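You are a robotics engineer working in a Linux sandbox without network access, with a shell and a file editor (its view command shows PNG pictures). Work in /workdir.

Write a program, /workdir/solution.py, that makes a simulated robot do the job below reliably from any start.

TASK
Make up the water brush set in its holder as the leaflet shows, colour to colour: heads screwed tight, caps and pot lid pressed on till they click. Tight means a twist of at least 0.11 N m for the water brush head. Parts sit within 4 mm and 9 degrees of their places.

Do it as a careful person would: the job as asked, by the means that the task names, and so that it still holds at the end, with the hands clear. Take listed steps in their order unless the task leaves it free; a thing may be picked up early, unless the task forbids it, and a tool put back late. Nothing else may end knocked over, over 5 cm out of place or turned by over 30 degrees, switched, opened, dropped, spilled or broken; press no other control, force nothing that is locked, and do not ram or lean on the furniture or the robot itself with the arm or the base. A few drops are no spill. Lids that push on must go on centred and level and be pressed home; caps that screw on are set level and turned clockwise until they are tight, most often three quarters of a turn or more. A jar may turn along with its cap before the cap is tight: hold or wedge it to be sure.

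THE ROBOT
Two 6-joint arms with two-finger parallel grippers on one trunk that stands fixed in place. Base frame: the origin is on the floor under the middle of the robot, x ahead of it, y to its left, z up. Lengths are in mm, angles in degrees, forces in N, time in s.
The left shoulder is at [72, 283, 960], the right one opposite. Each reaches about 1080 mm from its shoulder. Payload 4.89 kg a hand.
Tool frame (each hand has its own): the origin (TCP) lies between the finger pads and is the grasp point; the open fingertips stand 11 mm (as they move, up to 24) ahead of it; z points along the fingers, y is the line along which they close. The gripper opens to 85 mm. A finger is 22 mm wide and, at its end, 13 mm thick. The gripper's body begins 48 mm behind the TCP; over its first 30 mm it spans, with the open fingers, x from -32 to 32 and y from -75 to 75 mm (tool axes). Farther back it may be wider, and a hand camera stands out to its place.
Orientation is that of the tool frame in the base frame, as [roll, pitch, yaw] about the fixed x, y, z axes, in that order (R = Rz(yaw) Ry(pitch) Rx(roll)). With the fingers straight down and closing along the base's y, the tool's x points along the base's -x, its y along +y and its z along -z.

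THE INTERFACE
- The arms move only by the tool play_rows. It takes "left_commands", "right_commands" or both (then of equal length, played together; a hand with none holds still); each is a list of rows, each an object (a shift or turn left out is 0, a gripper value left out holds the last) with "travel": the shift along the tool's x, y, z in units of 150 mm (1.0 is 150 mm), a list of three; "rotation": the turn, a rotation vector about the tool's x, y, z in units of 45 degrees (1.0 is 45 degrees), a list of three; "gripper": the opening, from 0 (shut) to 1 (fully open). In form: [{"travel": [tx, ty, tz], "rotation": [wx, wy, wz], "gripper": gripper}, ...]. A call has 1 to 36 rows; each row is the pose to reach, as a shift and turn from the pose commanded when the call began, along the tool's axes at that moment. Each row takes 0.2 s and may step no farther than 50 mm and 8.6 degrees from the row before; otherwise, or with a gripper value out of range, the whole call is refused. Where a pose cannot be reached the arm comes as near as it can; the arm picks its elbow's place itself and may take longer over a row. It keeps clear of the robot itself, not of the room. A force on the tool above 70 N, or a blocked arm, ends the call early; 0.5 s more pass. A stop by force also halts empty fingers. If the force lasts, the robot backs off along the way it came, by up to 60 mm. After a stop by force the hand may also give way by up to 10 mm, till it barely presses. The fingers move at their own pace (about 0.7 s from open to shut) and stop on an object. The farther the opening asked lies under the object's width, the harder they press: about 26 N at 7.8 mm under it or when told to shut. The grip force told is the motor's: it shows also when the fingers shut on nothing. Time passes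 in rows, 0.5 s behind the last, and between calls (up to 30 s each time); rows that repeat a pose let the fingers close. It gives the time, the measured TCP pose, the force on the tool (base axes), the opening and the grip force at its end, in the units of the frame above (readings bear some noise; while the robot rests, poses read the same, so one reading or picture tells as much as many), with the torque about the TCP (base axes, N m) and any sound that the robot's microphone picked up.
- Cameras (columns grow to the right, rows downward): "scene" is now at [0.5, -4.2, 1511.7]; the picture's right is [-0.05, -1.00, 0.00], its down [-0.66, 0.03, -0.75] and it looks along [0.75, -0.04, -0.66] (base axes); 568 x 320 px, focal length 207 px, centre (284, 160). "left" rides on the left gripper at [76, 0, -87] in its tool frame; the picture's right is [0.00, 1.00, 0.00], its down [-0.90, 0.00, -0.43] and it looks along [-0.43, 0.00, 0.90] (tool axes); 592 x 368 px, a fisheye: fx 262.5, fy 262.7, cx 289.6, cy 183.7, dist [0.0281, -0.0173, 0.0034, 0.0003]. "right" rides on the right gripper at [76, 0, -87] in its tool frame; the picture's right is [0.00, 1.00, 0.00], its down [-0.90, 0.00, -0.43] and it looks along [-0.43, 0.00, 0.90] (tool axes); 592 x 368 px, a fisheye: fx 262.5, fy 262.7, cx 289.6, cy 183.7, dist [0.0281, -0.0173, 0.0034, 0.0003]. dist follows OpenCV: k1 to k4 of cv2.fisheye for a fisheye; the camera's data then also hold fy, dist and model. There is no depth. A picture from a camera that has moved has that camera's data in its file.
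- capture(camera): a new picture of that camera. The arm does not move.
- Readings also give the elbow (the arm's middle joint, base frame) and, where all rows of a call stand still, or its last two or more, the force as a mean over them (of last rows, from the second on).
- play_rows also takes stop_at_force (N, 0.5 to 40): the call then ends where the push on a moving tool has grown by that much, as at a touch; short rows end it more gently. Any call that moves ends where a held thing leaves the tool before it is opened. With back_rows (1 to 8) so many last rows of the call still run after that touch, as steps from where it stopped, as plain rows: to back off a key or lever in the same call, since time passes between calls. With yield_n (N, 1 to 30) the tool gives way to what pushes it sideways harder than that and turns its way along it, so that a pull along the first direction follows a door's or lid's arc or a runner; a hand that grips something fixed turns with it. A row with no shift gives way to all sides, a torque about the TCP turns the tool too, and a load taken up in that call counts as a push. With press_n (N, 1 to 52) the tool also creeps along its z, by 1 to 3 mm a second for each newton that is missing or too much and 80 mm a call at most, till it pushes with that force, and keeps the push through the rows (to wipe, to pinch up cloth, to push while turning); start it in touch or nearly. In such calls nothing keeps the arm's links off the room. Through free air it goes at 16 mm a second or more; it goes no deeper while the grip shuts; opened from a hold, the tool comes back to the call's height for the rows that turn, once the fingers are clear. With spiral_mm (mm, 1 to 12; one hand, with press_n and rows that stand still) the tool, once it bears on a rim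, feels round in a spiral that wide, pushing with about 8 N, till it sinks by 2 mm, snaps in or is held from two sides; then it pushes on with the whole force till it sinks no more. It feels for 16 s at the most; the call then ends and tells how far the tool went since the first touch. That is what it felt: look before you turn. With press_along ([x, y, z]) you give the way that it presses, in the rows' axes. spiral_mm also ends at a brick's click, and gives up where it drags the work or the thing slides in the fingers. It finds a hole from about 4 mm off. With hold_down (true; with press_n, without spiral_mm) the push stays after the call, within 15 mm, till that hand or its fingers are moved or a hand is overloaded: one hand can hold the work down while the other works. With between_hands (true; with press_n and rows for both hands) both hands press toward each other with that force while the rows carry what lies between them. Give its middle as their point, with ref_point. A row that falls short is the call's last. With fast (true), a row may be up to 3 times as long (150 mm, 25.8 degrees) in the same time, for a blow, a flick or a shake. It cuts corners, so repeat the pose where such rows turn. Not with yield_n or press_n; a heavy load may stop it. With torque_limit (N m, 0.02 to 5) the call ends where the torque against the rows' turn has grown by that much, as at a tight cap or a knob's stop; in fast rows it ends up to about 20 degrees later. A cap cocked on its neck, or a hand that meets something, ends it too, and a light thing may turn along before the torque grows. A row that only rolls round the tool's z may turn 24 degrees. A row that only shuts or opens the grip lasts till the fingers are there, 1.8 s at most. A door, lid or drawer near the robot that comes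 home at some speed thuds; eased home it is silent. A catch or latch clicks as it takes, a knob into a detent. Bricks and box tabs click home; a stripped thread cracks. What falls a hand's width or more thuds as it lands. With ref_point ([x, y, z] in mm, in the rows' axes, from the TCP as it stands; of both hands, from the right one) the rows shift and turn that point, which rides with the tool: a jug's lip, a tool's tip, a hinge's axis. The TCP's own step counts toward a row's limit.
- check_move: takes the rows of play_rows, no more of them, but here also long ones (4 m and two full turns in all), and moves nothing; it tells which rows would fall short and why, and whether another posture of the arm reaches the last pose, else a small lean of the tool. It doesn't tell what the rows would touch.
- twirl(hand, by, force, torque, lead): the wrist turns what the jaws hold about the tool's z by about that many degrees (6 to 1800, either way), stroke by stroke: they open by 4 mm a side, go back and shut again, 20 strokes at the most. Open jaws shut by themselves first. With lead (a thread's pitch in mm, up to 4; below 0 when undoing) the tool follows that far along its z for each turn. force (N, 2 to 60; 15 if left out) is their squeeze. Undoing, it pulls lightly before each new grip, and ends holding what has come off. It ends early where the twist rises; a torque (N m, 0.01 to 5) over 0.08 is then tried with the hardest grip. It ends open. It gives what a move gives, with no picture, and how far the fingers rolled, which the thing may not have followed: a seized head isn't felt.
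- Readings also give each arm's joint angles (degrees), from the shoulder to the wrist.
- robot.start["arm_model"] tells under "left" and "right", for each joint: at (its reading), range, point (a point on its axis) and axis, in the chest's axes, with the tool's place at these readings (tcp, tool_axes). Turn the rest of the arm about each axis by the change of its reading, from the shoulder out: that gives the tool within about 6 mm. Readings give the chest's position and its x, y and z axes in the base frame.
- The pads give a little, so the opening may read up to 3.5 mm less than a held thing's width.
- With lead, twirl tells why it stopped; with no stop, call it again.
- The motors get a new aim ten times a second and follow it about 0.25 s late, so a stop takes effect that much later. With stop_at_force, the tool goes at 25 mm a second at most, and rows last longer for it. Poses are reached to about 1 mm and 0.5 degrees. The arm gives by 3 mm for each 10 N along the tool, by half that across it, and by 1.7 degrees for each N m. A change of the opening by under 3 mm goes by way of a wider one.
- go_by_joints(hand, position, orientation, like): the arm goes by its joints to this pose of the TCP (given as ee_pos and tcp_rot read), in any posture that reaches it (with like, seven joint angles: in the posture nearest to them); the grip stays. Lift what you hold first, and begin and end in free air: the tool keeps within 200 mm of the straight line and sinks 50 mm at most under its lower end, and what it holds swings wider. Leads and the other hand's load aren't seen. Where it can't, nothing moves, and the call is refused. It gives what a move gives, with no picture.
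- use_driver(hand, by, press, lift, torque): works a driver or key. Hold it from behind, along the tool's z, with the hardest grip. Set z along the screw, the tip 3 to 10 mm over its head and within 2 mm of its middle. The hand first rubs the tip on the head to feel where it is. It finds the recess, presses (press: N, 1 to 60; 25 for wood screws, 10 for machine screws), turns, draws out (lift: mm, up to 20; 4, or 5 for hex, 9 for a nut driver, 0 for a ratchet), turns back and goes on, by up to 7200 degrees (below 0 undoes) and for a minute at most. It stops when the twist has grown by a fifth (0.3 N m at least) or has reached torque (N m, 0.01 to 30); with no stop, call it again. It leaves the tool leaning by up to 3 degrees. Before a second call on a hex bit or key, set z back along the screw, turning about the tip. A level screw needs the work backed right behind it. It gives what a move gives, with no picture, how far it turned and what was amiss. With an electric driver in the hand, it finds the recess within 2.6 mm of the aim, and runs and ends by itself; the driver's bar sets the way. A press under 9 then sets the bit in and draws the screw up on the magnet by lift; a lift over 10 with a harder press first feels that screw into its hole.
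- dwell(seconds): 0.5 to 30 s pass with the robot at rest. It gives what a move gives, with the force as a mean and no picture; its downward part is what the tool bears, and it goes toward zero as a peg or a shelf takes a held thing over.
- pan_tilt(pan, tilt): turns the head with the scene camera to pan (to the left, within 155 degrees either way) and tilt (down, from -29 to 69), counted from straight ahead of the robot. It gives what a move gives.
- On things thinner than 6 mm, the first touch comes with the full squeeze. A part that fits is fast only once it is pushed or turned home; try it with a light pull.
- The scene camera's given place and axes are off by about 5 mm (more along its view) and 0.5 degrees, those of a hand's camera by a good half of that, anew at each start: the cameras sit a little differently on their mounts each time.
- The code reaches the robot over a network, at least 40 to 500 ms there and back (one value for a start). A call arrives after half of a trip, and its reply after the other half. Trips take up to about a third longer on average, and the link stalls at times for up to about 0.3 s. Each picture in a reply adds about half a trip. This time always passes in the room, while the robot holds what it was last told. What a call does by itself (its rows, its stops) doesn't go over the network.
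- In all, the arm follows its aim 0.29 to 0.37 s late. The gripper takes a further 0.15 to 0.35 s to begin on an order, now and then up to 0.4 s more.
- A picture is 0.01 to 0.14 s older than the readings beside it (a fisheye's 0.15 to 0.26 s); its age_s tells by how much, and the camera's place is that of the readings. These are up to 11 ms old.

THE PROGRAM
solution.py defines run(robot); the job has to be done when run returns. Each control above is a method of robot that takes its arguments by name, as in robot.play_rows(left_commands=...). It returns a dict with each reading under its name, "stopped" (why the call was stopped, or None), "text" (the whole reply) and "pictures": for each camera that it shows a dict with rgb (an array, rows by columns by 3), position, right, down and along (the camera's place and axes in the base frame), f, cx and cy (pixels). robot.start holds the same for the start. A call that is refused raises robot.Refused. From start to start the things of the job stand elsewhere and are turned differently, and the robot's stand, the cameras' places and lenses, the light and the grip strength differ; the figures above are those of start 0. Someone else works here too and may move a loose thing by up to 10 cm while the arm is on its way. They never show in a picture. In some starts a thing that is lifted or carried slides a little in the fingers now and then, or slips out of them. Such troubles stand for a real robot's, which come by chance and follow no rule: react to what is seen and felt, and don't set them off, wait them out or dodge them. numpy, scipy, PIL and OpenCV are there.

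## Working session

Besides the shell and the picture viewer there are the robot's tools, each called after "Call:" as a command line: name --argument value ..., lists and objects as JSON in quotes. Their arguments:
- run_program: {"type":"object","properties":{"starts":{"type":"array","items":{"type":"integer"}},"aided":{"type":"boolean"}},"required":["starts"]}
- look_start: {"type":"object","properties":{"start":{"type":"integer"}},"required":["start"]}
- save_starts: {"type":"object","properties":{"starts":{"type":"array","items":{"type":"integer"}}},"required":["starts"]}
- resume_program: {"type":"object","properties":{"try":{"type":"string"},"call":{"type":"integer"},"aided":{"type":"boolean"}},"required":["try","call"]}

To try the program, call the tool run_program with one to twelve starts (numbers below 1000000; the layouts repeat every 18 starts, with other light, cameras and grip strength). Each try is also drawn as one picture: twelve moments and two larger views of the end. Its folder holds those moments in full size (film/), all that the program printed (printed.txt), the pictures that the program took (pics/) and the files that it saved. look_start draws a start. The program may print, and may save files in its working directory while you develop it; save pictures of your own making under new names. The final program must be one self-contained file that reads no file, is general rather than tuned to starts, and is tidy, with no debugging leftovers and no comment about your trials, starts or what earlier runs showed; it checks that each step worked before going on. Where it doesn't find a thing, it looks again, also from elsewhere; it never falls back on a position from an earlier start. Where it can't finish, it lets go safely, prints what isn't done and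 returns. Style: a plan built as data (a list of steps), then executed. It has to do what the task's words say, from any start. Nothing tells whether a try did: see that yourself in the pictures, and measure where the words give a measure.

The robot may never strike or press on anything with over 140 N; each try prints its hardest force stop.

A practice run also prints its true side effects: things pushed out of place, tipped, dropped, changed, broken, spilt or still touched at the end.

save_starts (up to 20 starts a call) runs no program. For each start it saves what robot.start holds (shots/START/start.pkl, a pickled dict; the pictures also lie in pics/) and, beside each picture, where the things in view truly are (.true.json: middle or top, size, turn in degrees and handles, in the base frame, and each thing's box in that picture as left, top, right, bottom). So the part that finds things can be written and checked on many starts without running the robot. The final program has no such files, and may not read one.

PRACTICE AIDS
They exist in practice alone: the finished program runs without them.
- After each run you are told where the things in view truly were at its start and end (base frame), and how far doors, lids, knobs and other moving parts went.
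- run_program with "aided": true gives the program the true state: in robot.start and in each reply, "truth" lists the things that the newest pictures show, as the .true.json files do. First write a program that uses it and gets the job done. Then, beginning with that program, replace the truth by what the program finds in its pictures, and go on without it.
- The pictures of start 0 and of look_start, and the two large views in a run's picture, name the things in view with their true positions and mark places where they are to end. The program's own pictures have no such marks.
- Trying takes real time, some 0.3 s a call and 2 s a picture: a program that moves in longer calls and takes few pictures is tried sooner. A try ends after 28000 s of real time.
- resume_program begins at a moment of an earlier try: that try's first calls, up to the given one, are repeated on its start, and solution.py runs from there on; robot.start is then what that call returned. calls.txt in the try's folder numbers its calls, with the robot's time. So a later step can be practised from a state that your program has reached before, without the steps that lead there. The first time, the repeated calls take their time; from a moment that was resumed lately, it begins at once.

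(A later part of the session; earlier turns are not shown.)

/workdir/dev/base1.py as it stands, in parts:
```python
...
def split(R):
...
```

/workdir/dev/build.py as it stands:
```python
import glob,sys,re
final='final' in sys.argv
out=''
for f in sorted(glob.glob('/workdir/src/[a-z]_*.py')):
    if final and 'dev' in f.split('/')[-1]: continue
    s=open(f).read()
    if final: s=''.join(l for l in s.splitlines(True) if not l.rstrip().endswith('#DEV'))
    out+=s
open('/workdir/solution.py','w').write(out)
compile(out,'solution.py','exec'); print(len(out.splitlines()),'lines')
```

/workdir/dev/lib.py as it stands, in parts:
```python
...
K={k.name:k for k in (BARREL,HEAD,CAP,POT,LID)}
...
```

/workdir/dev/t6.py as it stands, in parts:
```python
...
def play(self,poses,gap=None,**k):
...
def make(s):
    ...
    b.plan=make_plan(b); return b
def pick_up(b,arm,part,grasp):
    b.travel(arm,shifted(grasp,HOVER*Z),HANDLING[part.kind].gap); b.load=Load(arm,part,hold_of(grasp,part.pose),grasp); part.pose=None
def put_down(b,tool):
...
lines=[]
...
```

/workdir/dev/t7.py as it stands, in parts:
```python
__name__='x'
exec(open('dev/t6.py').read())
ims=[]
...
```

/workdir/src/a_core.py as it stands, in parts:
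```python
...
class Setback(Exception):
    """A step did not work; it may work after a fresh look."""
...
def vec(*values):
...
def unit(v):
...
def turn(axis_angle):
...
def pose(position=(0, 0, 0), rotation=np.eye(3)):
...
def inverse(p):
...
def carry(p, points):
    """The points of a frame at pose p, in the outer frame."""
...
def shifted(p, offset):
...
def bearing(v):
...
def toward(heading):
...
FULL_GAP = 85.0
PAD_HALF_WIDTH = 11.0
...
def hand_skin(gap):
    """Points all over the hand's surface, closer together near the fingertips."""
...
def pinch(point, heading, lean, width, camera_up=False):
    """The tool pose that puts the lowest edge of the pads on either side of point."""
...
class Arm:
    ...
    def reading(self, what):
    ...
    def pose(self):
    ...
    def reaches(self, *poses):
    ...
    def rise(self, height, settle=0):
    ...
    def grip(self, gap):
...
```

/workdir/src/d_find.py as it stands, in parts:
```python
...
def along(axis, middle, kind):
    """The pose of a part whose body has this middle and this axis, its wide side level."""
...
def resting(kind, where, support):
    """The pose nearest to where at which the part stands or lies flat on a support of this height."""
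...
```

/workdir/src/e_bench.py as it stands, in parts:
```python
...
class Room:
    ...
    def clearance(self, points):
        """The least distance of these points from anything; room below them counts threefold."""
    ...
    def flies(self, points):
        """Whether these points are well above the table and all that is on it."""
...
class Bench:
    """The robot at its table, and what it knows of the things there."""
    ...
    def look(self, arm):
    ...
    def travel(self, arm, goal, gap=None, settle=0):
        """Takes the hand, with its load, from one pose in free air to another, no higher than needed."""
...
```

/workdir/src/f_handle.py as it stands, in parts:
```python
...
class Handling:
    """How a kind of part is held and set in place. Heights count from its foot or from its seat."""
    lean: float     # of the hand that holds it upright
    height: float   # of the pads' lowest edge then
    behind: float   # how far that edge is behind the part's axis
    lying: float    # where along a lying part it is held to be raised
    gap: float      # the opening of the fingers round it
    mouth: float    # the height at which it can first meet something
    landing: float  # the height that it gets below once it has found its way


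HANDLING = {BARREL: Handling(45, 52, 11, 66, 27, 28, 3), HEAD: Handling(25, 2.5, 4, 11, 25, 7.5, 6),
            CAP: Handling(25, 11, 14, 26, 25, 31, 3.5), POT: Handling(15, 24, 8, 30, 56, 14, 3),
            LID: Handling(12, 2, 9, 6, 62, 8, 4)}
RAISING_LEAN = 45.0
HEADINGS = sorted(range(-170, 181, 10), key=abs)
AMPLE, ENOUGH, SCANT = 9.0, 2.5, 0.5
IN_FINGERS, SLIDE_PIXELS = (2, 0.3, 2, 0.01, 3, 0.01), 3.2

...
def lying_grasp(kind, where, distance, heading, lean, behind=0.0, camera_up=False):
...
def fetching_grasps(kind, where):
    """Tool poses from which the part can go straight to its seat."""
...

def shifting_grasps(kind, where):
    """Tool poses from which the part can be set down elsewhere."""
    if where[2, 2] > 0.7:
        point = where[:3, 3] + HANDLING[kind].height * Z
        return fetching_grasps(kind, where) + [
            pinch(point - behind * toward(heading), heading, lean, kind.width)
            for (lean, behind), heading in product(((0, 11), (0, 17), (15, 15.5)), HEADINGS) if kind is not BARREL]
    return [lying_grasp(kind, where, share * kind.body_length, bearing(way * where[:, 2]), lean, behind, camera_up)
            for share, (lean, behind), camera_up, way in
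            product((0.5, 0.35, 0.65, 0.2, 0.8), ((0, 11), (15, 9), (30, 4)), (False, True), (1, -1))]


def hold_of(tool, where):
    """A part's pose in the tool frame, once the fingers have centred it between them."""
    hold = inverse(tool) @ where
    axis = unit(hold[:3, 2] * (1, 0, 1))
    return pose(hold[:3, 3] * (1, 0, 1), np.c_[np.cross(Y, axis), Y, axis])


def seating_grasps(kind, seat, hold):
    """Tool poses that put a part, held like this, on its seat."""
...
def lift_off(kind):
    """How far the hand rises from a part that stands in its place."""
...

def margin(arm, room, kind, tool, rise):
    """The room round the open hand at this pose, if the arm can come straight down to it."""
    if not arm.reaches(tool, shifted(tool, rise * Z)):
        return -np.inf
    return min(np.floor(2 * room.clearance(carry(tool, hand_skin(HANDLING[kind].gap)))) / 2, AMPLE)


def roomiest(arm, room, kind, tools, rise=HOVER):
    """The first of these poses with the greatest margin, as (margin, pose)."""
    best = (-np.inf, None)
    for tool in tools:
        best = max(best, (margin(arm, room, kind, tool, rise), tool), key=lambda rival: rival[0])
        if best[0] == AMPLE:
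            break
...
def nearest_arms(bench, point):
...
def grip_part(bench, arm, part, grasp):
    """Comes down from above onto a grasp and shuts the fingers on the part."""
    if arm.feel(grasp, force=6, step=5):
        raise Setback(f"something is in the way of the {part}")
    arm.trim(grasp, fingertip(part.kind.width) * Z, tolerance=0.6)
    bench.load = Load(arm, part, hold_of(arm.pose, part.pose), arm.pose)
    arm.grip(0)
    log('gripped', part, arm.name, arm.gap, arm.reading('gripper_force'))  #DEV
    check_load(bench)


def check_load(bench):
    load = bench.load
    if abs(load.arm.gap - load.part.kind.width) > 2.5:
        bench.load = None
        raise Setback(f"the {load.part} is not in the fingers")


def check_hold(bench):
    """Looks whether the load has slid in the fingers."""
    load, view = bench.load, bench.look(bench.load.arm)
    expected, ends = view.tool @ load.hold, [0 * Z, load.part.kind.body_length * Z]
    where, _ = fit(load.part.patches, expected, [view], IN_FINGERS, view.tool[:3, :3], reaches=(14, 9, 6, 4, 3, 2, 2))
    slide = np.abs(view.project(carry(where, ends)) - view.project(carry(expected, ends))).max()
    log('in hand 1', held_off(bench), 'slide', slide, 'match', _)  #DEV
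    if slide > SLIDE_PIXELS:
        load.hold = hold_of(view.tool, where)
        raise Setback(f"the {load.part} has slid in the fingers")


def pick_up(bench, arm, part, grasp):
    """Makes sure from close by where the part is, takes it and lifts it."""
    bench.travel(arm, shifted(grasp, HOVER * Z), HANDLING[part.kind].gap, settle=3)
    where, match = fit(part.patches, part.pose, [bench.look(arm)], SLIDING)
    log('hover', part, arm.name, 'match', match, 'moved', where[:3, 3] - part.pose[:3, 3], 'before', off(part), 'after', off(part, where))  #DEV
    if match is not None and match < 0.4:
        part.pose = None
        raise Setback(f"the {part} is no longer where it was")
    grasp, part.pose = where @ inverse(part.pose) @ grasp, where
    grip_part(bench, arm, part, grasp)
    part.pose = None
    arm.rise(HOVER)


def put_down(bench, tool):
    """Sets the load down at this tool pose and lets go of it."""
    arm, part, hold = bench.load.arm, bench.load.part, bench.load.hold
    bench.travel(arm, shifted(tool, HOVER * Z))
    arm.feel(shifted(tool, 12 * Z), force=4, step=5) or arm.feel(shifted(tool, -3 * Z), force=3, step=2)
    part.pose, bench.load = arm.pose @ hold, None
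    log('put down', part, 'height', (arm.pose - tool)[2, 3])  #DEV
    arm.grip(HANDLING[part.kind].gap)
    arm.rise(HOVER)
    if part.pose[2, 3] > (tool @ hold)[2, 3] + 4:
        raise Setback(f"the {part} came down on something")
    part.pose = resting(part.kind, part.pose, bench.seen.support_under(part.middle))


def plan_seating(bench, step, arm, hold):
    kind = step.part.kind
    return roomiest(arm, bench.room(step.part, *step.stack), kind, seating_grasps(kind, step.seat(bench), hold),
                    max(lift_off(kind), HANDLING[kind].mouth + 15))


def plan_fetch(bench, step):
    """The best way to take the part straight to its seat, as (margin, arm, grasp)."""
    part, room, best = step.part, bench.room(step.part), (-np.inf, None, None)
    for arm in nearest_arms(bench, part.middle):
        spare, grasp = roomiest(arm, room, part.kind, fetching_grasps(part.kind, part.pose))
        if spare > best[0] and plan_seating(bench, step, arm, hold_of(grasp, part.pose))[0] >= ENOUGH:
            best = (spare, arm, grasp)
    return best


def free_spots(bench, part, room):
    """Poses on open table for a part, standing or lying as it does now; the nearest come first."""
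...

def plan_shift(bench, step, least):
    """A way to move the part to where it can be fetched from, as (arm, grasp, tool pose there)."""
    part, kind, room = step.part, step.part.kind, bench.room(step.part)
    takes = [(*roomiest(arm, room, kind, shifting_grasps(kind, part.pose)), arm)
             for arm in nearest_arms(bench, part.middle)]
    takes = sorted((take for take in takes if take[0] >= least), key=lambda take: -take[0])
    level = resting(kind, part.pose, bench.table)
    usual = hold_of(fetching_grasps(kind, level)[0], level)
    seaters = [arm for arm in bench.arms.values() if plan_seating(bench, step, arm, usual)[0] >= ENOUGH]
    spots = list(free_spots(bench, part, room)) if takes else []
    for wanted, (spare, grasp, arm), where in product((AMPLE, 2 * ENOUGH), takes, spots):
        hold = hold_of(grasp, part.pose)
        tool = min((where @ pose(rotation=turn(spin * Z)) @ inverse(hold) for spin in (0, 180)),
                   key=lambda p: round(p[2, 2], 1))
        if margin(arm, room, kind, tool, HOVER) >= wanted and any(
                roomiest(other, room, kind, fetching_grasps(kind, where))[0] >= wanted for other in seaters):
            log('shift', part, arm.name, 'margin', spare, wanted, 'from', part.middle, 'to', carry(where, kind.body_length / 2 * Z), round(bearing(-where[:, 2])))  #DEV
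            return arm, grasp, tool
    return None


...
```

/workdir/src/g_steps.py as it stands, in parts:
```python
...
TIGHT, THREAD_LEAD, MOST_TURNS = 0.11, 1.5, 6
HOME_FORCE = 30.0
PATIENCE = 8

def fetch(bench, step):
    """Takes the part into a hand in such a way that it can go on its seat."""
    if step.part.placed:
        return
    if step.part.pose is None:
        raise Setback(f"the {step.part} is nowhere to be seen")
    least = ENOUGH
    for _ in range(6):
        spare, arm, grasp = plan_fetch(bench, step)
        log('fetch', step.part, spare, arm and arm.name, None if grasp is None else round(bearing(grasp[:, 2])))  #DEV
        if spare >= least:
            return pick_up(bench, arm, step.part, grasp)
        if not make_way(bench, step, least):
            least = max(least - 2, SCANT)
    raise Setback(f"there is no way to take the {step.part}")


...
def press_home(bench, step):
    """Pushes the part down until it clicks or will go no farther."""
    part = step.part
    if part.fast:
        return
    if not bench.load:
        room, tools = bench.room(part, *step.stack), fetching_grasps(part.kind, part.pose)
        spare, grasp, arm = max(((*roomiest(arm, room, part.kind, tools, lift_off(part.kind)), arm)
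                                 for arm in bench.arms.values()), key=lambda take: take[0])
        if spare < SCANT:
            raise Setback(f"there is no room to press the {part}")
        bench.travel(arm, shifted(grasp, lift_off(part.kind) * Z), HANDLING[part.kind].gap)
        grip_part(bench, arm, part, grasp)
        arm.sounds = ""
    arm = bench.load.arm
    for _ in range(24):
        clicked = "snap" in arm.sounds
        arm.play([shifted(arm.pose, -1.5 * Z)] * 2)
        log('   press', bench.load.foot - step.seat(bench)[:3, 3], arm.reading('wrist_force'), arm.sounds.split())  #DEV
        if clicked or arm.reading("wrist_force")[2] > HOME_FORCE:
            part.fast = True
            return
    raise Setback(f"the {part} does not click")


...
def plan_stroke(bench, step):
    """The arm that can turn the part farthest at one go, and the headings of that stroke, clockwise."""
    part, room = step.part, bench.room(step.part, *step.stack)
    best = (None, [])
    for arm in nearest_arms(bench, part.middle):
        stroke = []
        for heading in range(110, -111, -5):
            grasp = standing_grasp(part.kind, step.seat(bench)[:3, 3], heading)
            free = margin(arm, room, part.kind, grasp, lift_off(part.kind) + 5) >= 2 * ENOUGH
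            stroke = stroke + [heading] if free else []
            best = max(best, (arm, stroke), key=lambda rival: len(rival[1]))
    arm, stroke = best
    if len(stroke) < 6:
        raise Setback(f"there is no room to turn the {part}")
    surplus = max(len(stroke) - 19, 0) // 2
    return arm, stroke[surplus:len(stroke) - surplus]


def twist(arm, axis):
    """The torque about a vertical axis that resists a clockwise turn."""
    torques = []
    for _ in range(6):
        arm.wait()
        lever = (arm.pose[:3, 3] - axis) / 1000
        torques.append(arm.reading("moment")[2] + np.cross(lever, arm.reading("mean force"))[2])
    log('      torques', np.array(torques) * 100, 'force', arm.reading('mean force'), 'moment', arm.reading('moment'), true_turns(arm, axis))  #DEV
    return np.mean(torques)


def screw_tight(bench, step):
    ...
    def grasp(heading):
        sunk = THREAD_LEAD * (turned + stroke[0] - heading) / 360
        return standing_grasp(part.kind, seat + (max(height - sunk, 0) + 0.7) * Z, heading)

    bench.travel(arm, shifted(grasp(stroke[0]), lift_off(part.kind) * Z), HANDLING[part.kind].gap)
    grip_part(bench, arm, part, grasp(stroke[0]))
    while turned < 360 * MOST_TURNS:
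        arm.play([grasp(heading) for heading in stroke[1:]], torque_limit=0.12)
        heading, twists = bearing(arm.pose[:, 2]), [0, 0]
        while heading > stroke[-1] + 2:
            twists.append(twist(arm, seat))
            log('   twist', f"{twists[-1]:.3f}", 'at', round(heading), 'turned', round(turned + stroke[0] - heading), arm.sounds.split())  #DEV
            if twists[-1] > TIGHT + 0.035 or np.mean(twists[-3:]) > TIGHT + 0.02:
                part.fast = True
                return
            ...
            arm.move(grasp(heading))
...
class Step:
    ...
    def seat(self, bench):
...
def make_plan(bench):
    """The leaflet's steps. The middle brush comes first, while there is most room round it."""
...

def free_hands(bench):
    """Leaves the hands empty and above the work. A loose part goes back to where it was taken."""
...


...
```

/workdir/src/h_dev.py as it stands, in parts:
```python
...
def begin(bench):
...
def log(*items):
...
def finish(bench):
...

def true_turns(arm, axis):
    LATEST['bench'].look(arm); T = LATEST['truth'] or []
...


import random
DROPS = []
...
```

```bash
cd /workdir; python - <<'E'
import re,glob
for f in sorted(glob.glob('runs/01[67]_*/log.txt')):
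    out=[];cur=[]
    for l in open(f):
        m=re.search(r'twist (\S+) at (\S+) turned (\S+)',l)
        if m: cur.append(f"{float(m[1])*100:.1f}@{m[3]}")
        if 'DONE' in l and 'head' in l: out.append(' '.join(cur[-7:])); cur=[]
    for o in out: print(f.split('/')[1][4:].replace('start',''),o)
E
grep -h torques runs/017_start15/log.txt | cut -c1-260 | head -20
```

```text
10 8.7@1096 14.5@1099 14.6@1100
10 8.7@1102 12.8@1105 12.4@1106 12.5@1108 15.4@1109
10 4.8@1104 11.7@1107 12.1@1109 15.0@1110
11 7.0@1101 13.8@1104 15.9@1105
11 12.6@1104 14.1@1105 11.9@1107 12.9@1108 13.3@1110 12.1@1111 17.5@1113
11 12.5@1111 17.7@1112
13 8.0@1102 14.3@1104 14.4@1106 17.0@1107
13 6.8@1104 11.6@1107 13.2@1108 12.5@1110 11.9@1111 15.7@1113
13 11.3@1106 18.4@1108
16 6.7@1107 13.8@1110 12.5@1112 12.4@1113 12.5@1115 15.5@1116
16 8.1@1102 11.5@1104 12.0@1106 14.2@1107 13.8@1109
16 9.6@1110 19.4@1112
17 8.2@1104 14.9@1107
17 6.4@1105 13.7@1108 12.0@1109 11.6@1111 12.3@1112 13.8@1114 16.7@1115
17 6.1@1113 14.8@1116
3 8.7@1116 7.9@1118 7.9@1121 11.5@1123 11.9@1125 12.7@1126 16.9@1128
3 7.8@1108 12.2@1110 14.1@1112 12.8@1113
3 8.6@1122 15.3@1124
4 6.1@1096 11.6@1099 11.0@1101 13.7@1103 14.3@1104
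4 5.8@1105 10.3@1109 11.0@1110 13.0@1112 13.4@1114 14.2@1115
4 2.9@1110 9.7@1114 15.3@1116
7 7.0@1101 17.6@1103
7 7.8@1107 12.8@1110 13.1@1111 12.7@1113 14.8@1114
7 3.4@1111 14.5@1115
1 5.1@1105 13.0@1108 16.2@1110
1 4.8@1112 12.6@1115 12.1@1117 11.2@1118 19.2@1120
1 8.3@1116 -0.2@1127 9.5@1131 13.3@1133 14.3@1135 14.6@1136
14 5.9@1101 15.5@1104
14 4.1@1106 12.7@1110 12.2@1112 13.7@1113 15.6@1115
15 8.3@1096 14.1@1098 16.4@1099
15 4.1@1101 11.8@1105 12.7@1106 13.7@1108 14.3@1109
15 8.1@1114 14.1@1117 5.0@1128 16.7@1131
18 7.5@1102 14.6@1105
18 6.4@1099 11.1@1102 13.2@1104 12.3@1106 11.1@1107 13.5@1109 17.8@1110
18 5.3@1109 11.1@1113 15.9@1114
2 7.6@1106 15.2@1109
2 8.8@1108 12.7@1110 12.4@1112 11.7@1113 15.0@1115
2 7.1@1101 12.5@1104 10.7@1105 11.6@1107 14.7@1108
22 7.4@1101 11.2@1104 14.1@1105 14.1@1107
22 5.0@1131 17.8@1134
22 6.9@1114 12.9@1117 19.4@1118
27 6.9@1102 15.7@1105
27 5.8@1101 2.2@1112 7.4@1116 12.8@1118 15.5@1120
27 12.6@1112 18.8@1114
6 7.4@1099 14.6@1101
6 12.5@1114 12.1@1115 11.5@1117 13.6@1118 11.1@1120 13.7@1121 15.0@1123
6 12.1@1108 12.6@1110 11.3@1111 12.5@1113 12.1@1114 13.8@1116 15.1@1117
8 7.7@1101 12.9@1103 13.9@1105 15.0@1106
8 8.4@1118 12.3@1120 12.5@1122 12.0@1123 12.0@1125 12.9@1126 14.3@1128
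8 4.8@1129 15.1@1132
[472 #28]       torques [ 7.   6.   9.   8.9 10.   9. ] force [0.28, -0.2, 0.0] moment [0.02, 0.02, 0.09] [('rrel', -99.0, 0), ('head', 152.0, 0)]
[480 #29]       torques [14.  12.9 15.  16.  14.9 12. ] force [0.34, -0.14, -0.07] moment [0.03, 0.0, 0.12] [('rrel', -101.0, 0), ('head', 150.0, 0)]
[488 #30]       torques [15.9 16.8 15.9 15.9 19.8 13.8] force [-0.11, 0.53, 0.05] moment [0.06, 0.03, 0.14] [('rrel', -101.0, 0), ('head', 148.0, 0)]
[740 #44]       torques [5.9 2.9 2.9 5.  3.9 3.9] force [0.22, 0.11, 0.39] moment [0.0, -0.01, 0.04] [('rrel', -98.0, 0), ('head', 36.0, 0)]
[749 #45]       torques [ 9.7  8.5 11.6 13.5 14.5 12.7] force [0.55, 0.03, 2.43] moment [0.02, -0.11, 0.13] [('rrel', -100.0, 0), ('head', 33.0, 1)]
[757 #46]       torques [15.1 13.1 11.2 12.3 14.3 10.2] force [1.65, 0.7, 4.33] moment [0.05, -0.13, 0.11] [('rrel', -100.0, 0), ('head', 32.0, 0)]
[765 #47]       torques [14.6  9.5 12.4 14.5 18.6 12.5] force [1.04, 0.02, 4.29] moment [-0.01, -0.1, 0.13] [('rrel', -100.0, 0), ('head', 30.0, 0)]
[774 #48]       torques [11.8 14.8 16.8 13.9 14.9 13.9] force [0.31, 0.02, 4.29] moment [0.0, -0.05, 0.14] [('rrel', -101.0, 0), ('head', 30.0, 0)]
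[987 #53]       torques [ 9.   9.9  9.   3.  10.9  7. ] force [0.2, 0.09, 0.35] moment [-0.03, 0.01, 0.07] [('rrel', -99.0, 0), ('head', 63.0, 0)]
[996 #54]       torques [18.1 13.2 13.1 14.  14.1 12.1] force [0.43, -0.18, 2.21] moment [0.0, -0.03, 0.12] [('rrel', -101.0, 0), ('head', 61.0, 0)]
[1012 #55]       torques [5.  2.  7.1 4.9 4.9 5.9] force [-0.14, -0.02, -0.01] moment [0.01, 0.01, 0.06] [('rrel', -98.0, 0), ('head', 64.0, 0)]
[1020 #56]       torques [14.7 17.9 15.8 18.9 14.8 17.9] force [-0.41, -0.2, 0.29] moment [0.02, 0.0, 0.18] [('rrel', -101.0, 0), ('head', 60.0, 0)]
```

```bash
cd /workdir; cp -r src /tmp/src_017; python - <<'E'
import re
p='src/f_handle.py'; s=open(p).read()
def rep(a,b):
    global s
    assert s.count(a)==1,(s.count(a),a); s=s.replace(a,b)
rep('''AMPLE, ENOUGH, SCANT = 9.0, 2.5, 0.5
''','''AMPLE, ENOUGH, SCANT, NEARBY = 9.0, 2.5, 0.5, 35.0
SKEWS = (20, -20, 90, 40, -40)
TACTICS = [(0, ENOUGH), *product(SKEWS, [2 * ENOUGH]), (0, SCANT), *product(SKEWS, [SCANT])]
''')
rep('''def shifting_grasps(kind, where):
    """Tool poses from which the part can be set down elsewhere."""
    if where[2, 2] > 0.7:
        point = where[:3, 3] + HANDLING[kind].height * Z
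        return fetching_grasps(kind, where) + [
            pinch(point - behind * toward(heading), heading, lean, kind.width)
            for (lean, behind), heading in product(((0, 11), (0, 17), (15, 15.5)), HEADINGS) if kind is not BARREL]
    return [lying_grasp(kind, where, share * kind.body_length, bearing(way * where[:, 2]), lean, behind, camera_up)
            for share, (lean, behind), camera_up, way in
            product((0.5, 0.35, 0.65, 0.2, 0.8), ((0, 11), (15, 9), (30, 4)), (False, True), (1, -1))]


def hold_of(tool, where):
    """A part's pose in the tool frame, once the fingers have centred it between them."""
    hold = inverse(tool) @ where
    axis = unit(hold[:3, 2] * (1, 0, 1))
    return pose(hold[:3, 3] * (1, 0, 1), np.c_[np.cross(Y, axis), Y, axis])
''','''def shifting_grasps(kind, where, skew):
    """Tool poses from which the part can be set down elsewhere. A lying one may be askew to the pads."""
    if where[2, 2] < 0.7:
        spots = [kind.length / 2] if skew == 90 else kind.body_length * vec(0.5, 0.35, 0.65, 0.2, 0.8)
        slants = ((0, 11), (15, 9), (30, 4), (0, 17), (45, 0))
        return [lying_grasp(kind, where, spot, bearing(way * where[:, 2]) + skew, lean, behind, camera_up)
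                for spot, (lean, behind), camera_up, way in product(spots, slants, (False, True), (1, -1))]
    point = where[:3, 3] + HANDLING[kind].height * Z
    steep = [pinch(point - behind * toward(heading), heading, lean, kind.width)
             for (lean, behind), heading in product(((0, 11), (0, 17), (15, 15.5)), HEADINGS) if kind is not BARREL]
    return [] if skew else fetching_grasps(kind, where) + steep


def opening(kind, skew=0):
    """The gap with which the fingers come down round a part that is this much askew to the pads."""
    cos, sin, _ = np.abs(toward(skew))
    span = min(kind.length * sin + kind.width * cos, (kind.width + 2 * PAD_HALF_WIDTH * sin) / (cos + 1e-9))
    return round(span + HANDLING[kind].slack)


def hold_of(tool, where):
    """A part's pose in the tool frame, once the fingers have turned it square and centred it between them."""
    hold = inverse(tool) @ where
    if abs(hold[1, 2]) > 0.9:
        return hold
    axis, pinched = unit(hold[:3, 2] * (1, 0, 1)), -hold[:3, 3] @ hold[:3, 2]
    return pose(carry(hold, pinched * Z) * (1, 0, 1) - pinched * axis, np.c_[np.cross(Y, axis), Y, axis])
''')
rep("    gap: float      # the opening of the fingers round it\n","    slack: float    # how much wider than the part the fingers open\n")
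rep('''HANDLING = {BARREL: Handling(45, 52, 11, 66, 27, 28, 3), HEAD: Handling(25, 2.5, 4, 11, 25, 7.5, 6),
            CAP: Handling(25, 11, 14, 26, 25, 31, 3.5), POT: Handling(15, 24, 8, 30, 56, 14, 3),
            LID: Handling(12, 2, 9, 6, 62, 8, 4)}''','''HANDLING = {BARREL: Handling(45, 52, 11, 66, 10, 28, 3), HEAD: Handling(25, 2.5, 4, 11, 10, 7.5, 6),
            CAP: Handling(25, 11, 14, 26, 10, 31, 3.5), POT: Handling(15, 24, 8, 30, 12, 14, 3),
            LID: Handling(12, 2, 9, 6, 11, 8, 4)}''')
rep('''def margin(arm, room, kind, tool, rise):
    """The room round the open hand at this pose, if the arm can come straight down to it."""
    if not arm.reaches(tool, shifted(tool, rise * Z)):
        return -np.inf
    return min(np.floor(2 * room.clearance(carry(tool, hand_skin(HANDLING[kind].gap)))) / 2, AMPLE)


def roomiest(arm, room, kind, tools, rise=HOVER):
    """The first of these poses with the greatest margin, as (margin, pose)."""
    best = (-np.inf, None)
    for tool in tools:
        best = max(best, (margin(arm, room, kind, tool, rise), tool), key=lambda rival: rival[0])
''','''def margin(arm, room, tool, gap, rise=HOVER):
    """The room round the open hand at this pose, if the arm can come straight down to it."""
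    if gap > FULL_GAP or not arm.reaches(tool, shifted(tool, rise * Z)):
        return -np.inf
    return min(np.floor(2 * room.clearance(carry(tool, hand_skin(gap)))) / 2, AMPLE)


def roomiest(arm, room, tools, gap, rise=HOVER):
    """The first of these poses with the greatest margin, as (margin, pose)."""
    best = (-np.inf, None)
    for tool in tools:
        best = max(best, (margin(arm, room, tool, gap, rise), tool), key=lambda rival: rival[0])
''')
rep('''    if abs(load.arm.gap - load.part.kind.width) > 2.5:
        bench.load = None
''','''    if load.arm.gap < load.part.kind.depth - 4:
        bench.load = None
''')
rep('''    load, view = bench.load, bench.look(bench.load.arm)
    expected, ends''','''    load, view = bench.load, bench.look(bench.load.arm)
    expected, ends''')
rep('''def pick_up(bench, arm, part, grasp):
    """Makes sure from close by where the part is, takes it and lifts it."""
    bench.travel(arm, shifted(grasp, HOVER * Z), HANDLING[part.kind].gap, settle=3)
''','''def pick_up(bench, arm, part, grasp, gap):
    """Makes sure from close by where the part is, takes it and lifts it."""
    bench.travel(arm, shifted(grasp, HOVER * Z), gap, settle=3)
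''')
rep('''    arm.grip(HANDLING[part.kind].gap)
    arm.rise(HOVER)
    if part.pose[2, 3]''','''    arm.grip(max(opening(part.kind), arm.gap + 9))
    arm.rise(HOVER)
    if part.pose[2, 3]''')
rep('''    return roomiest(arm, bench.room(step.part, *step.stack), kind, seating_grasps(kind, step.seat(bench), hold),
                    max(lift_off(kind), HANDLING[kind].mouth + 15))''','''    return roomiest(arm, bench.room(step.part, *step.stack), seating_grasps(kind, step.seat(bench), hold),
                    opening(kind), max(lift_off(kind), HANDLING[kind].mouth + 15))''')
rep("roomiest(arm, room, part.kind, fetching_grasps(part.kind, part.pose))","roomiest(arm, room, fetching_grasps(part.kind, part.pose), opening(part.kind))")
i=s.index('def plan_shift'); s=s[:i]+'''def distance_between(part, where, other):
    """How far the part, at this pose, is from another one."""
    return cdist(carry(where, part.kind.skin), carry(other.pose, other.kind.skin)).min()


def plan_shift(bench, step, skew, least, wanted):
    """A way to move a step's part to where it can be fetched from and is not in the way of the wanted part.

    Gives the arm, the grasp and the tool pose at the new spot."""
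    part, kind, room, gap = step.part, step.part.kind, bench.room(step.part), opening(step.part.kind, skew)
    takes = [(*roomiest(arm, room, shifting_grasps(kind, part.pose, skew), gap), arm)
             for arm in nearest_arms(bench, part.middle)]
    takes = sorted((take for take in takes if take[0] >= least), key=lambda take: -take[0])
    if not takes:
        return None
    level = resting(kind, part.pose, bench.table)
    usual = hold_of(fetching_grasps(kind, level)[0], level)
    seaters = [arm for arm in bench.arms.values() if plan_seating(bench, step, arm, usual)[0] >= ENOUGH]
    spots = list(free_spots(bench, part, room))
    for needed, (spare, grasp, arm), where in product((AMPLE, 2 * ENOUGH), takes, spots):
        hold = hold_of(grasp, part.pose)
        tool = min((where @ pose(rotation=turn(spin * Z)) @ inverse(hold) for spin in (0, 180)),
                   key=lambda p: round(p[2, 2], 1))
        if (margin(arm, room, tool, gap) >= needed
                and any(roomiest(seater, room, fetching_grasps(kind, where), opening(kind))[0] >= needed
                        for seater in seaters)
                and (part is wanted or distance_between(part, where, wanted) > NEARBY)):
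            log('shift', part, arm.name, 'skew', skew, 'margin', spare, needed, 'from', part.middle, 'to', carry(where, kind.body_length / 2 * Z), round(bearing(-where[:, 2])))  #DEV
            return arm, grasp, tool
    return None


def make_way(bench, wanted, spare):
    """Moves the wanted part to a better spot or, if it is hemmed in, a loose part next to it.

    Only grasps with more than the spare margin count. Tells whether it moved something."""
    loose = {step: distance_between(step.part, step.part.pose, wanted) for step in bench.plan
             if not step.part.placed and step.part.pose is not None}
    near = sorted((step for step in loose if loose[step] < NEARBY), key=loose.get)
    for (skew, least), step in product(TACTICS, near):
        shift = least > spare and (step.part is wanted or not skew) and plan_shift(bench, step, skew, least, wanted)
        if shift:
            arm, grasp, tool = shift
            pick_up(bench, arm, step.part, grasp, opening(step.part.kind, skew))
            put_down(bench, tool)
            return True
    return False
'''
open(p,'w').write(s)

p='src/g_steps.py'; s=open(p).read()
rep('''    least = ENOUGH
    for _ in range(6):
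        spare, arm, grasp = plan_fetch(bench, step)
        log('fetch', step.part, spare, arm and arm.name, None if grasp is None else round(bearing(grasp[:, 2])))  #DEV
        if spare >= least:
            return pick_up(bench, arm, step.part, grasp)
        if not make_way(bench, step, least):
            least = max(least - 2, SCANT)
    raise Setback(f"there is no way to take the {step.part}")
''','''    for shifts_left in (4, 3, 2, 1, 0):
        spare, arm, grasp = plan_fetch(bench, step)
        log('fetch', step.part, spare, arm and arm.name, None if grasp is None else round(bearing(grasp[:, 2])))  #DEV
        if spare >= ENOUGH or not (shifts_left and make_way(bench, step.part, spare)):
            break
    if spare < SCANT:
        raise Setback(f"there is no way to take the {step.part}")
    pick_up(bench, arm, step.part, grasp, opening(step.part.kind))
''')
rep('''    check_load(bench)
    if step.setbacks < PATIENCE // 2:
''','''    check_load(bench)
    if abs(arm.gap - step.part.kind.width) > 2.5:
        raise Setback(f"the {step.part} is askew in the fingers")
    if step.setbacks < PATIENCE // 2:
''')
rep("roomiest(arm, room, part.kind, tools, lift_off(part.kind))","roomiest(arm, room, tools, opening(part.kind), lift_off(part.kind))")
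rep("margin(arm, room, part.kind, grasp, lift_off(part.kind) + 5)","margin(arm, room, grasp, opening(part.kind), lift_off(part.kind) + 5)")
s=s.replace("HANDLING[part.kind].gap","opening(part.kind)")
rep("heading, twists = bearing(arm.pose[:, 2]), [0, 0]","heading, twists = bearing(arm.pose[:, 2]), [0] * 8")
rep("if twists[-1] > TIGHT + 0.035 or np.mean(twists[-3:]) > TIGHT + 0.02:","if any(np.mean(twists[-count:]) > TIGHT + surety for count, surety in TWIST_SURETY):")
rep("HOME_FORCE = 30.0\n","TWIST_SURETY = ((1, 0.05), (3, 0.03), (8, 0.01))  # the fewer the readings, the more their mean must be over\nHOME_FORCE = 30.0\n")
rep("force', arm.reading('mean force'), 'moment', arm.reading('moment'), true_turns(arm, axis))","force', arm.reading('mean force'), 'moment', arm.reading('moment'))")
i=s.index('def free_hands'); s=s[:i]+'''def attempt(action, *arguments):
    """Tells whether an action worked, and reports what went wrong if it did not."""
    try:
        action(*arguments)
    except Exception as trouble:
        print(f"Setback: {trouble}.")
        log_trouble(trouble)  #DEV
        return False
    return True


def put_back(bench):
    bench.load.arm.rise(HOVER / 2)
    put_down(bench, bench.load.source)


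def free_hands(bench):
    """Leaves the hands empty and above the work. A loose part goes back to where it was taken."""
    arm, load = bench.working, bench.load
    if load and not load.part.placed and arm.gap > load.part.kind.depth - 4:
        attempt(put_back, bench)
    load, bench.load = bench.load, None
    if load or arm and not bench.room().flies(carry(arm.pose, hand_skin(round(arm.gap)))):
        arm.grip(arm.gap + 9)
        arm.rise(HOVER)


def perform(bench, steps):
    """Goes through the actions of these steps, as far as they work."""
    for step in steps:
        step.begun = True
        if not all(attempt(action, bench, step) for action in step.actions):
            step.setbacks += 1
            return
        log('DONE', step.part)  #DEV


def carry_out(bench):
    """Works through the plan. A fresh look follows each setback, and a last one the last step."""
    for _ in range(3 * PATIENCE):
        if attempt(free_hands, bench) and attempt(bench.survey):
            to_do = [step for step in bench.plan if not step.done]
            if not to_do or to_do[0].setbacks >= PATIENCE:
                return
            perform(bench, to_do)


def run(robot):
    bench = Bench(robot)
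    begin(bench)  #DEV
    if attempt(bench.find_holder):
        bench.plan = make_plan(bench)
        carry_out(bench)
        attempt(free_hands, bench)
        attempt(bench.park)
    finish(bench)  #DEV
    undone = [str(step.part) for step in bench.plan if not step.done] if bench.plan else ["the whole set"]
    print(f"Not done: {', '.join(undone)}." if undone else "The water brush set is made up.")
'''
open(p,'w').write(s)
p='src/h_dev.py'; s=open(p).read()
i=s.index('def true_turns'); j=s.index('import random')
s=s[:i]+'''def log_trouble(trouble):
    import traceback
    log('SETBACK', trouble, '' if isinstance(trouble, Setback) else 'EXCEPTION ' + traceback.format_exc())


'''+s[j:]
open(p,'w').write(s)
p='dev/t6.py'; s=open(p).read()
rep("def pick_up(b,arm,part,grasp):\n    b.travel(arm,shifted(grasp,HOVER*Z),HANDLING[part.kind].gap)","def pick_up(b,arm,part,grasp,gap):\n    b.travel(arm,shifted(grasp,HOVER*Z),gap)")
open(p,'w').write(s)
E
python dev/build.py; python -c "
exec(open('dev/lib.py').read())
for k in K.values(): print(k.name,[opening(k,s) for s in (0,20,40,90)])"; grep -h gripped runs/01[67]*/log.txt | awk '{print $5,$7}' | sort | awk '{if(!($1 in a)||$2<a[$1])a[$1]=$2; if($2>b[$1])b[$1]=$2} END{for(k in a)print k,a[k],b[k]}'; timeout 500 python dev/t6.py 2 4 5 12 2>&1 | cut -c1-400 | grep -E '=====|SETBACK|shift|time|Error|Trace' | head -100
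```

```text
1592 lines
barrel [27, 36, 51, 96]
head [25, 34, 48, 57]
cap [25, 34, 48, 51]
pot [56, 67, 73, 54]
lid [62, 62, 57, 22]
barrel 0.1 17.4
cap 0.0 16.1
lid 0.0 51.0
pot 42.8 44.1
head 14.9 16.0
===== 2 [891. -20. 776.]
fetch * -inf None None ; shift * left skew 0 margin 2.5 9.0 from [798.29  25.21 746.11] to [743.8   37.74 746.11] 0 ; fetch * 9.0 left 0 ; | seat 9.0 0 | green barrel 85 1000
fetch * -inf None None ; shift * left skew 0 margin 9.0 9.0 from [728.19  91.25 746.11] to [728.8   97.74 746.11] -75 ; fetch * 9.0 left -75 ; | seat 5.0 0 | blue barrel 63 874
fetch * -inf None None ; shift * left skew 0 margin 3.0 9.0 from [775.81 181.65 746.11] to [743.8  157.74 746.11] 15 ; fetch * 9.0 left 15 ; | seat 5.5 0 | red barrel 82 922
time 38
===== 4 [891. -20. 776.]
fetch * -inf None None ; shift * left skew 0 margin 9.0 9.0 from [831.19  85.33 745.92] to [835.72 105.86 745.92] -90 ; fetch * 9.0 left -90 ; | seat 9.0 0 | green barrel 68 1000
fetch * -inf None None ; shift * left skew 0 margin 3.5 9.0 from [848.58 184.37 745.92] to [850.78 165.84 745.92] 15 ; fetch * 9.0 left 15 ; | seat 5.5 0 | blue barrel 73 874
fetch * -inf None None ; shift * left skew 0 margin 9.0 9.0 from [738.8  176.57 745.92] to [745.78 165.94 745.92] -30 ; fetch * 9.0 left -30 ; | seat 5.0 0 | red barrel 74 874
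time 35
===== 5 [841. -70. 776.]
fetch * -inf None None ; shift * right skew 0 margin 9.0 5.0 from [746.74 -11.87 746.19] to [764.65  40.48 746.19] 60 ; fetch * 5.5 left 60 ; | seat 9.0 0 | green barrel 111 1000
fetch * -inf None None ; shift * left skew 0 margin 9.0 9.0 from [683.34  49.55 746.19] to [689.65  40.38 746.19] 0 ; fetch * 9.0 left 0 ; | seat 5.0 0 | blue barrel 85 874
fetch * -inf None None ; shift * left skew 0 margin 9.0 9.0 from [804.44 111.84 746.19] to [809.59  85.54 746.19] -75 ; fetch * 9.0 left -75 ; | seat 5.5 0 | red barrel 66 910
time 38
===== 12 [841.  30. 776.]
fetch * -inf None None ; shift * left skew 0 margin 9.0 9.0 from [733.23  87.57 746.05] to [746.38  99.01 746.06] 15 ; fetch * 9.0 left 15 ; | seat 9.0 0 | green barrel 77 1000
fetch * -inf None None ; shift * left skew 0 margin 9.0 9.0 from [706.12 144.33 746.06] to [716.39 144.02 746.06] 105 ; fetch * 9.0 left 105 ; | seat 5.0 0 | blue barrel 132 874
fetch * -46.0 left 156 ; shift * left skew 0 margin 9.0 9.0 from [699.69 212.45 746.06] to [731.39 144.01 746.06] 45 ; fetch * 9.0 left 45 ; | seat 5.5 0 | red barrel 76 910
fetch * -0.5 left 95 ; shift * left skew 0 margin 9.0 9.0 from [671.39 100.51 747.71] to [671.38  99.02 747.71] 0 ; fetch * 9.0 left 0 ; | seat 9.0 -10 ; | stroke left -20 -110 | blue head 71 915
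time 48
```

```bash
cd /workdir; cat > dev/t12.py <<'E'
# random dropped parts near the holder: can fetch plan its way?
import sys; sys.argv=sys.argv[:1]+sys.argv[1:]
__name__='x'
exec(open('dev/t6.py').read())
rng=np.random.default_rng(int(sys.argv[1])); N=int(sys.argv[2])
for kind,n,zone in ((BARREL,1,'front'),(BARREL,1,'top'),(HEAD,4,'front'),(CAP,7,'front'),(HEAD,4,'top'),(CAP,7,'top')):
    res=[]; t=time.time()
    while len(res)<N:
        s=rng.choice(S); b=make(s)
        for st in b.plan[:n]: st.part.pose=st.seat(b); st.part.placed=True
        step=b.plan[n]; room=b.room(step.part)
        x,y=(rng.uniform(-95,-40),rng.uniform(-150,80)) if zone=='front' else (rng.uniform(-35,0),rng.uniform(-70,65))
        z=(-36 if zone=='front' else 0)+kind.depth/2
        where=along(toward(rng.uniform(0,360)),carry(b.holder.pose,(x,y,z)),kind)
        if room.clearance(carry(where,kind.skin)+3*Z*(zone=='top'))<0.4: continue
        step.part.pose=where; lines.clear(); play.rows=play.top=0
        try: fetch(b,step); r='+'.join(re.search(r'skew (\S+) margin (\S+)',l).expand(r'\1/\2')+('' if str(step.part) in l else 'n') for l in lines if l.startswith('shift')) or 'direct'
        except Setback as e: r=f'FAIL(s{s} {x:.0f},{y:.0f},{bearing(where[:,2]):.0f} {str(e)[:14]})'
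        res.append(r)
    print(kind.name,zone,res,round(time.time()-t),flush=True)
E
sed -i '2i import re' dev/t12.py; (timeout 570 python dev/t12.py 1 12 > /tmp/o1 2>&1 &) ; timeout 570 python dev/t12.py 2 12 > /tmp/o2 2>&1; sleep 5; cat /tmp/o1 /tmp/o2
```

```text
barrel front ['FAIL(s5 -65,-74,-76 there is no wa)', '0/9.0n+0/9.0', '0/9.0', '0/9.0', '0/9.0n+40/2.5', '0/9.0n', 'FAIL(s5 -64,-61,-75 there is no wa)', '40/7.0', 'direct', '0/3.5', '0/5.0', '0/9.0'] 144
barrel top ['0/4.5', 'direct', '0/4.5', '0/6.5', 'direct', '0/9.0', '0/3.5', '0/4.5', 'direct', 'direct', '0/4.5', '0/4.5'] 77
head front ['90/2.5', '90/9.0', '90/9.0', '90/4.0', '90/9.0', '-40/0.5', '90/5.5', 'FAIL(s9 -51,-88,-134 there is no wa)', '0/9.0', '0/3.5n+0/9.0n+90/6.5', '90/0.5', '90/9.0'] 146
cap front ['0/4.5', 'direct', '0/9.0', 'direct', '0/9.0', 'direct', 'FAIL(s15 -53,-114,72 there is no wa)', 'direct', '0/9.0n+90/5.5', '0/8.5', '0/4.5', 'FAIL(s14 -55,-51,100 there is no wa)'] 86
barrel front ['-40/1.5', '-40/8.0', '0/9.0n+20/0.5', '0/9.0', 'direct', '0/3.5', '0/9.0n+-40/6.5', 'FAIL(s5 -61,-37,88 there is no wa)', 'FAIL(s4 -61,-113,93 there is no wa)', 'FAIL(s9 -56,-46,102 there is no wa)', '0/9.0', 'direct'] 145
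barrel top ['0/9.0', '0/4.5', '0/4.5', 'direct', '0/4.5', '0/4.5', '0/7.5', 'direct', '0/4.5', '0/4.5', '0/4.5', '0/4.5'] 95
head front ['40/1.5', '0/9.0', '0/4.0', '0/4.0', '0/9.0', 'FAIL(s9 -57,-94,-148 there is no wa)', '0/9.0', '0/6.0', 'direct', 'direct', 'FAIL(s12 -50,-125,-108 there is no wa)', '0/2.5'] 98
cap front ['direct', '90/2.5', '90/9.0', '0/9.0', '0/5.5', 'direct', 'direct', 'direct', '90/1.5', '20/5.5', '-40/6.5', '90/1.5'] 98
head top ['direct', '-20/6.5', 'FAIL(s12 -16,-17,-163 there is no wa)', '90/9.0', 'direct', 'direct', '90/4.0', '0/4.0', '0/4.0', '90/7.0', '90/3.5', '90/5.5'] 105
```

```bash
cd /workdir; python dev/build.py; grep -n "DROPS =" solution.py; pkill -f t12.py
```

```text
1592 lines
1580:DROPS = []
```

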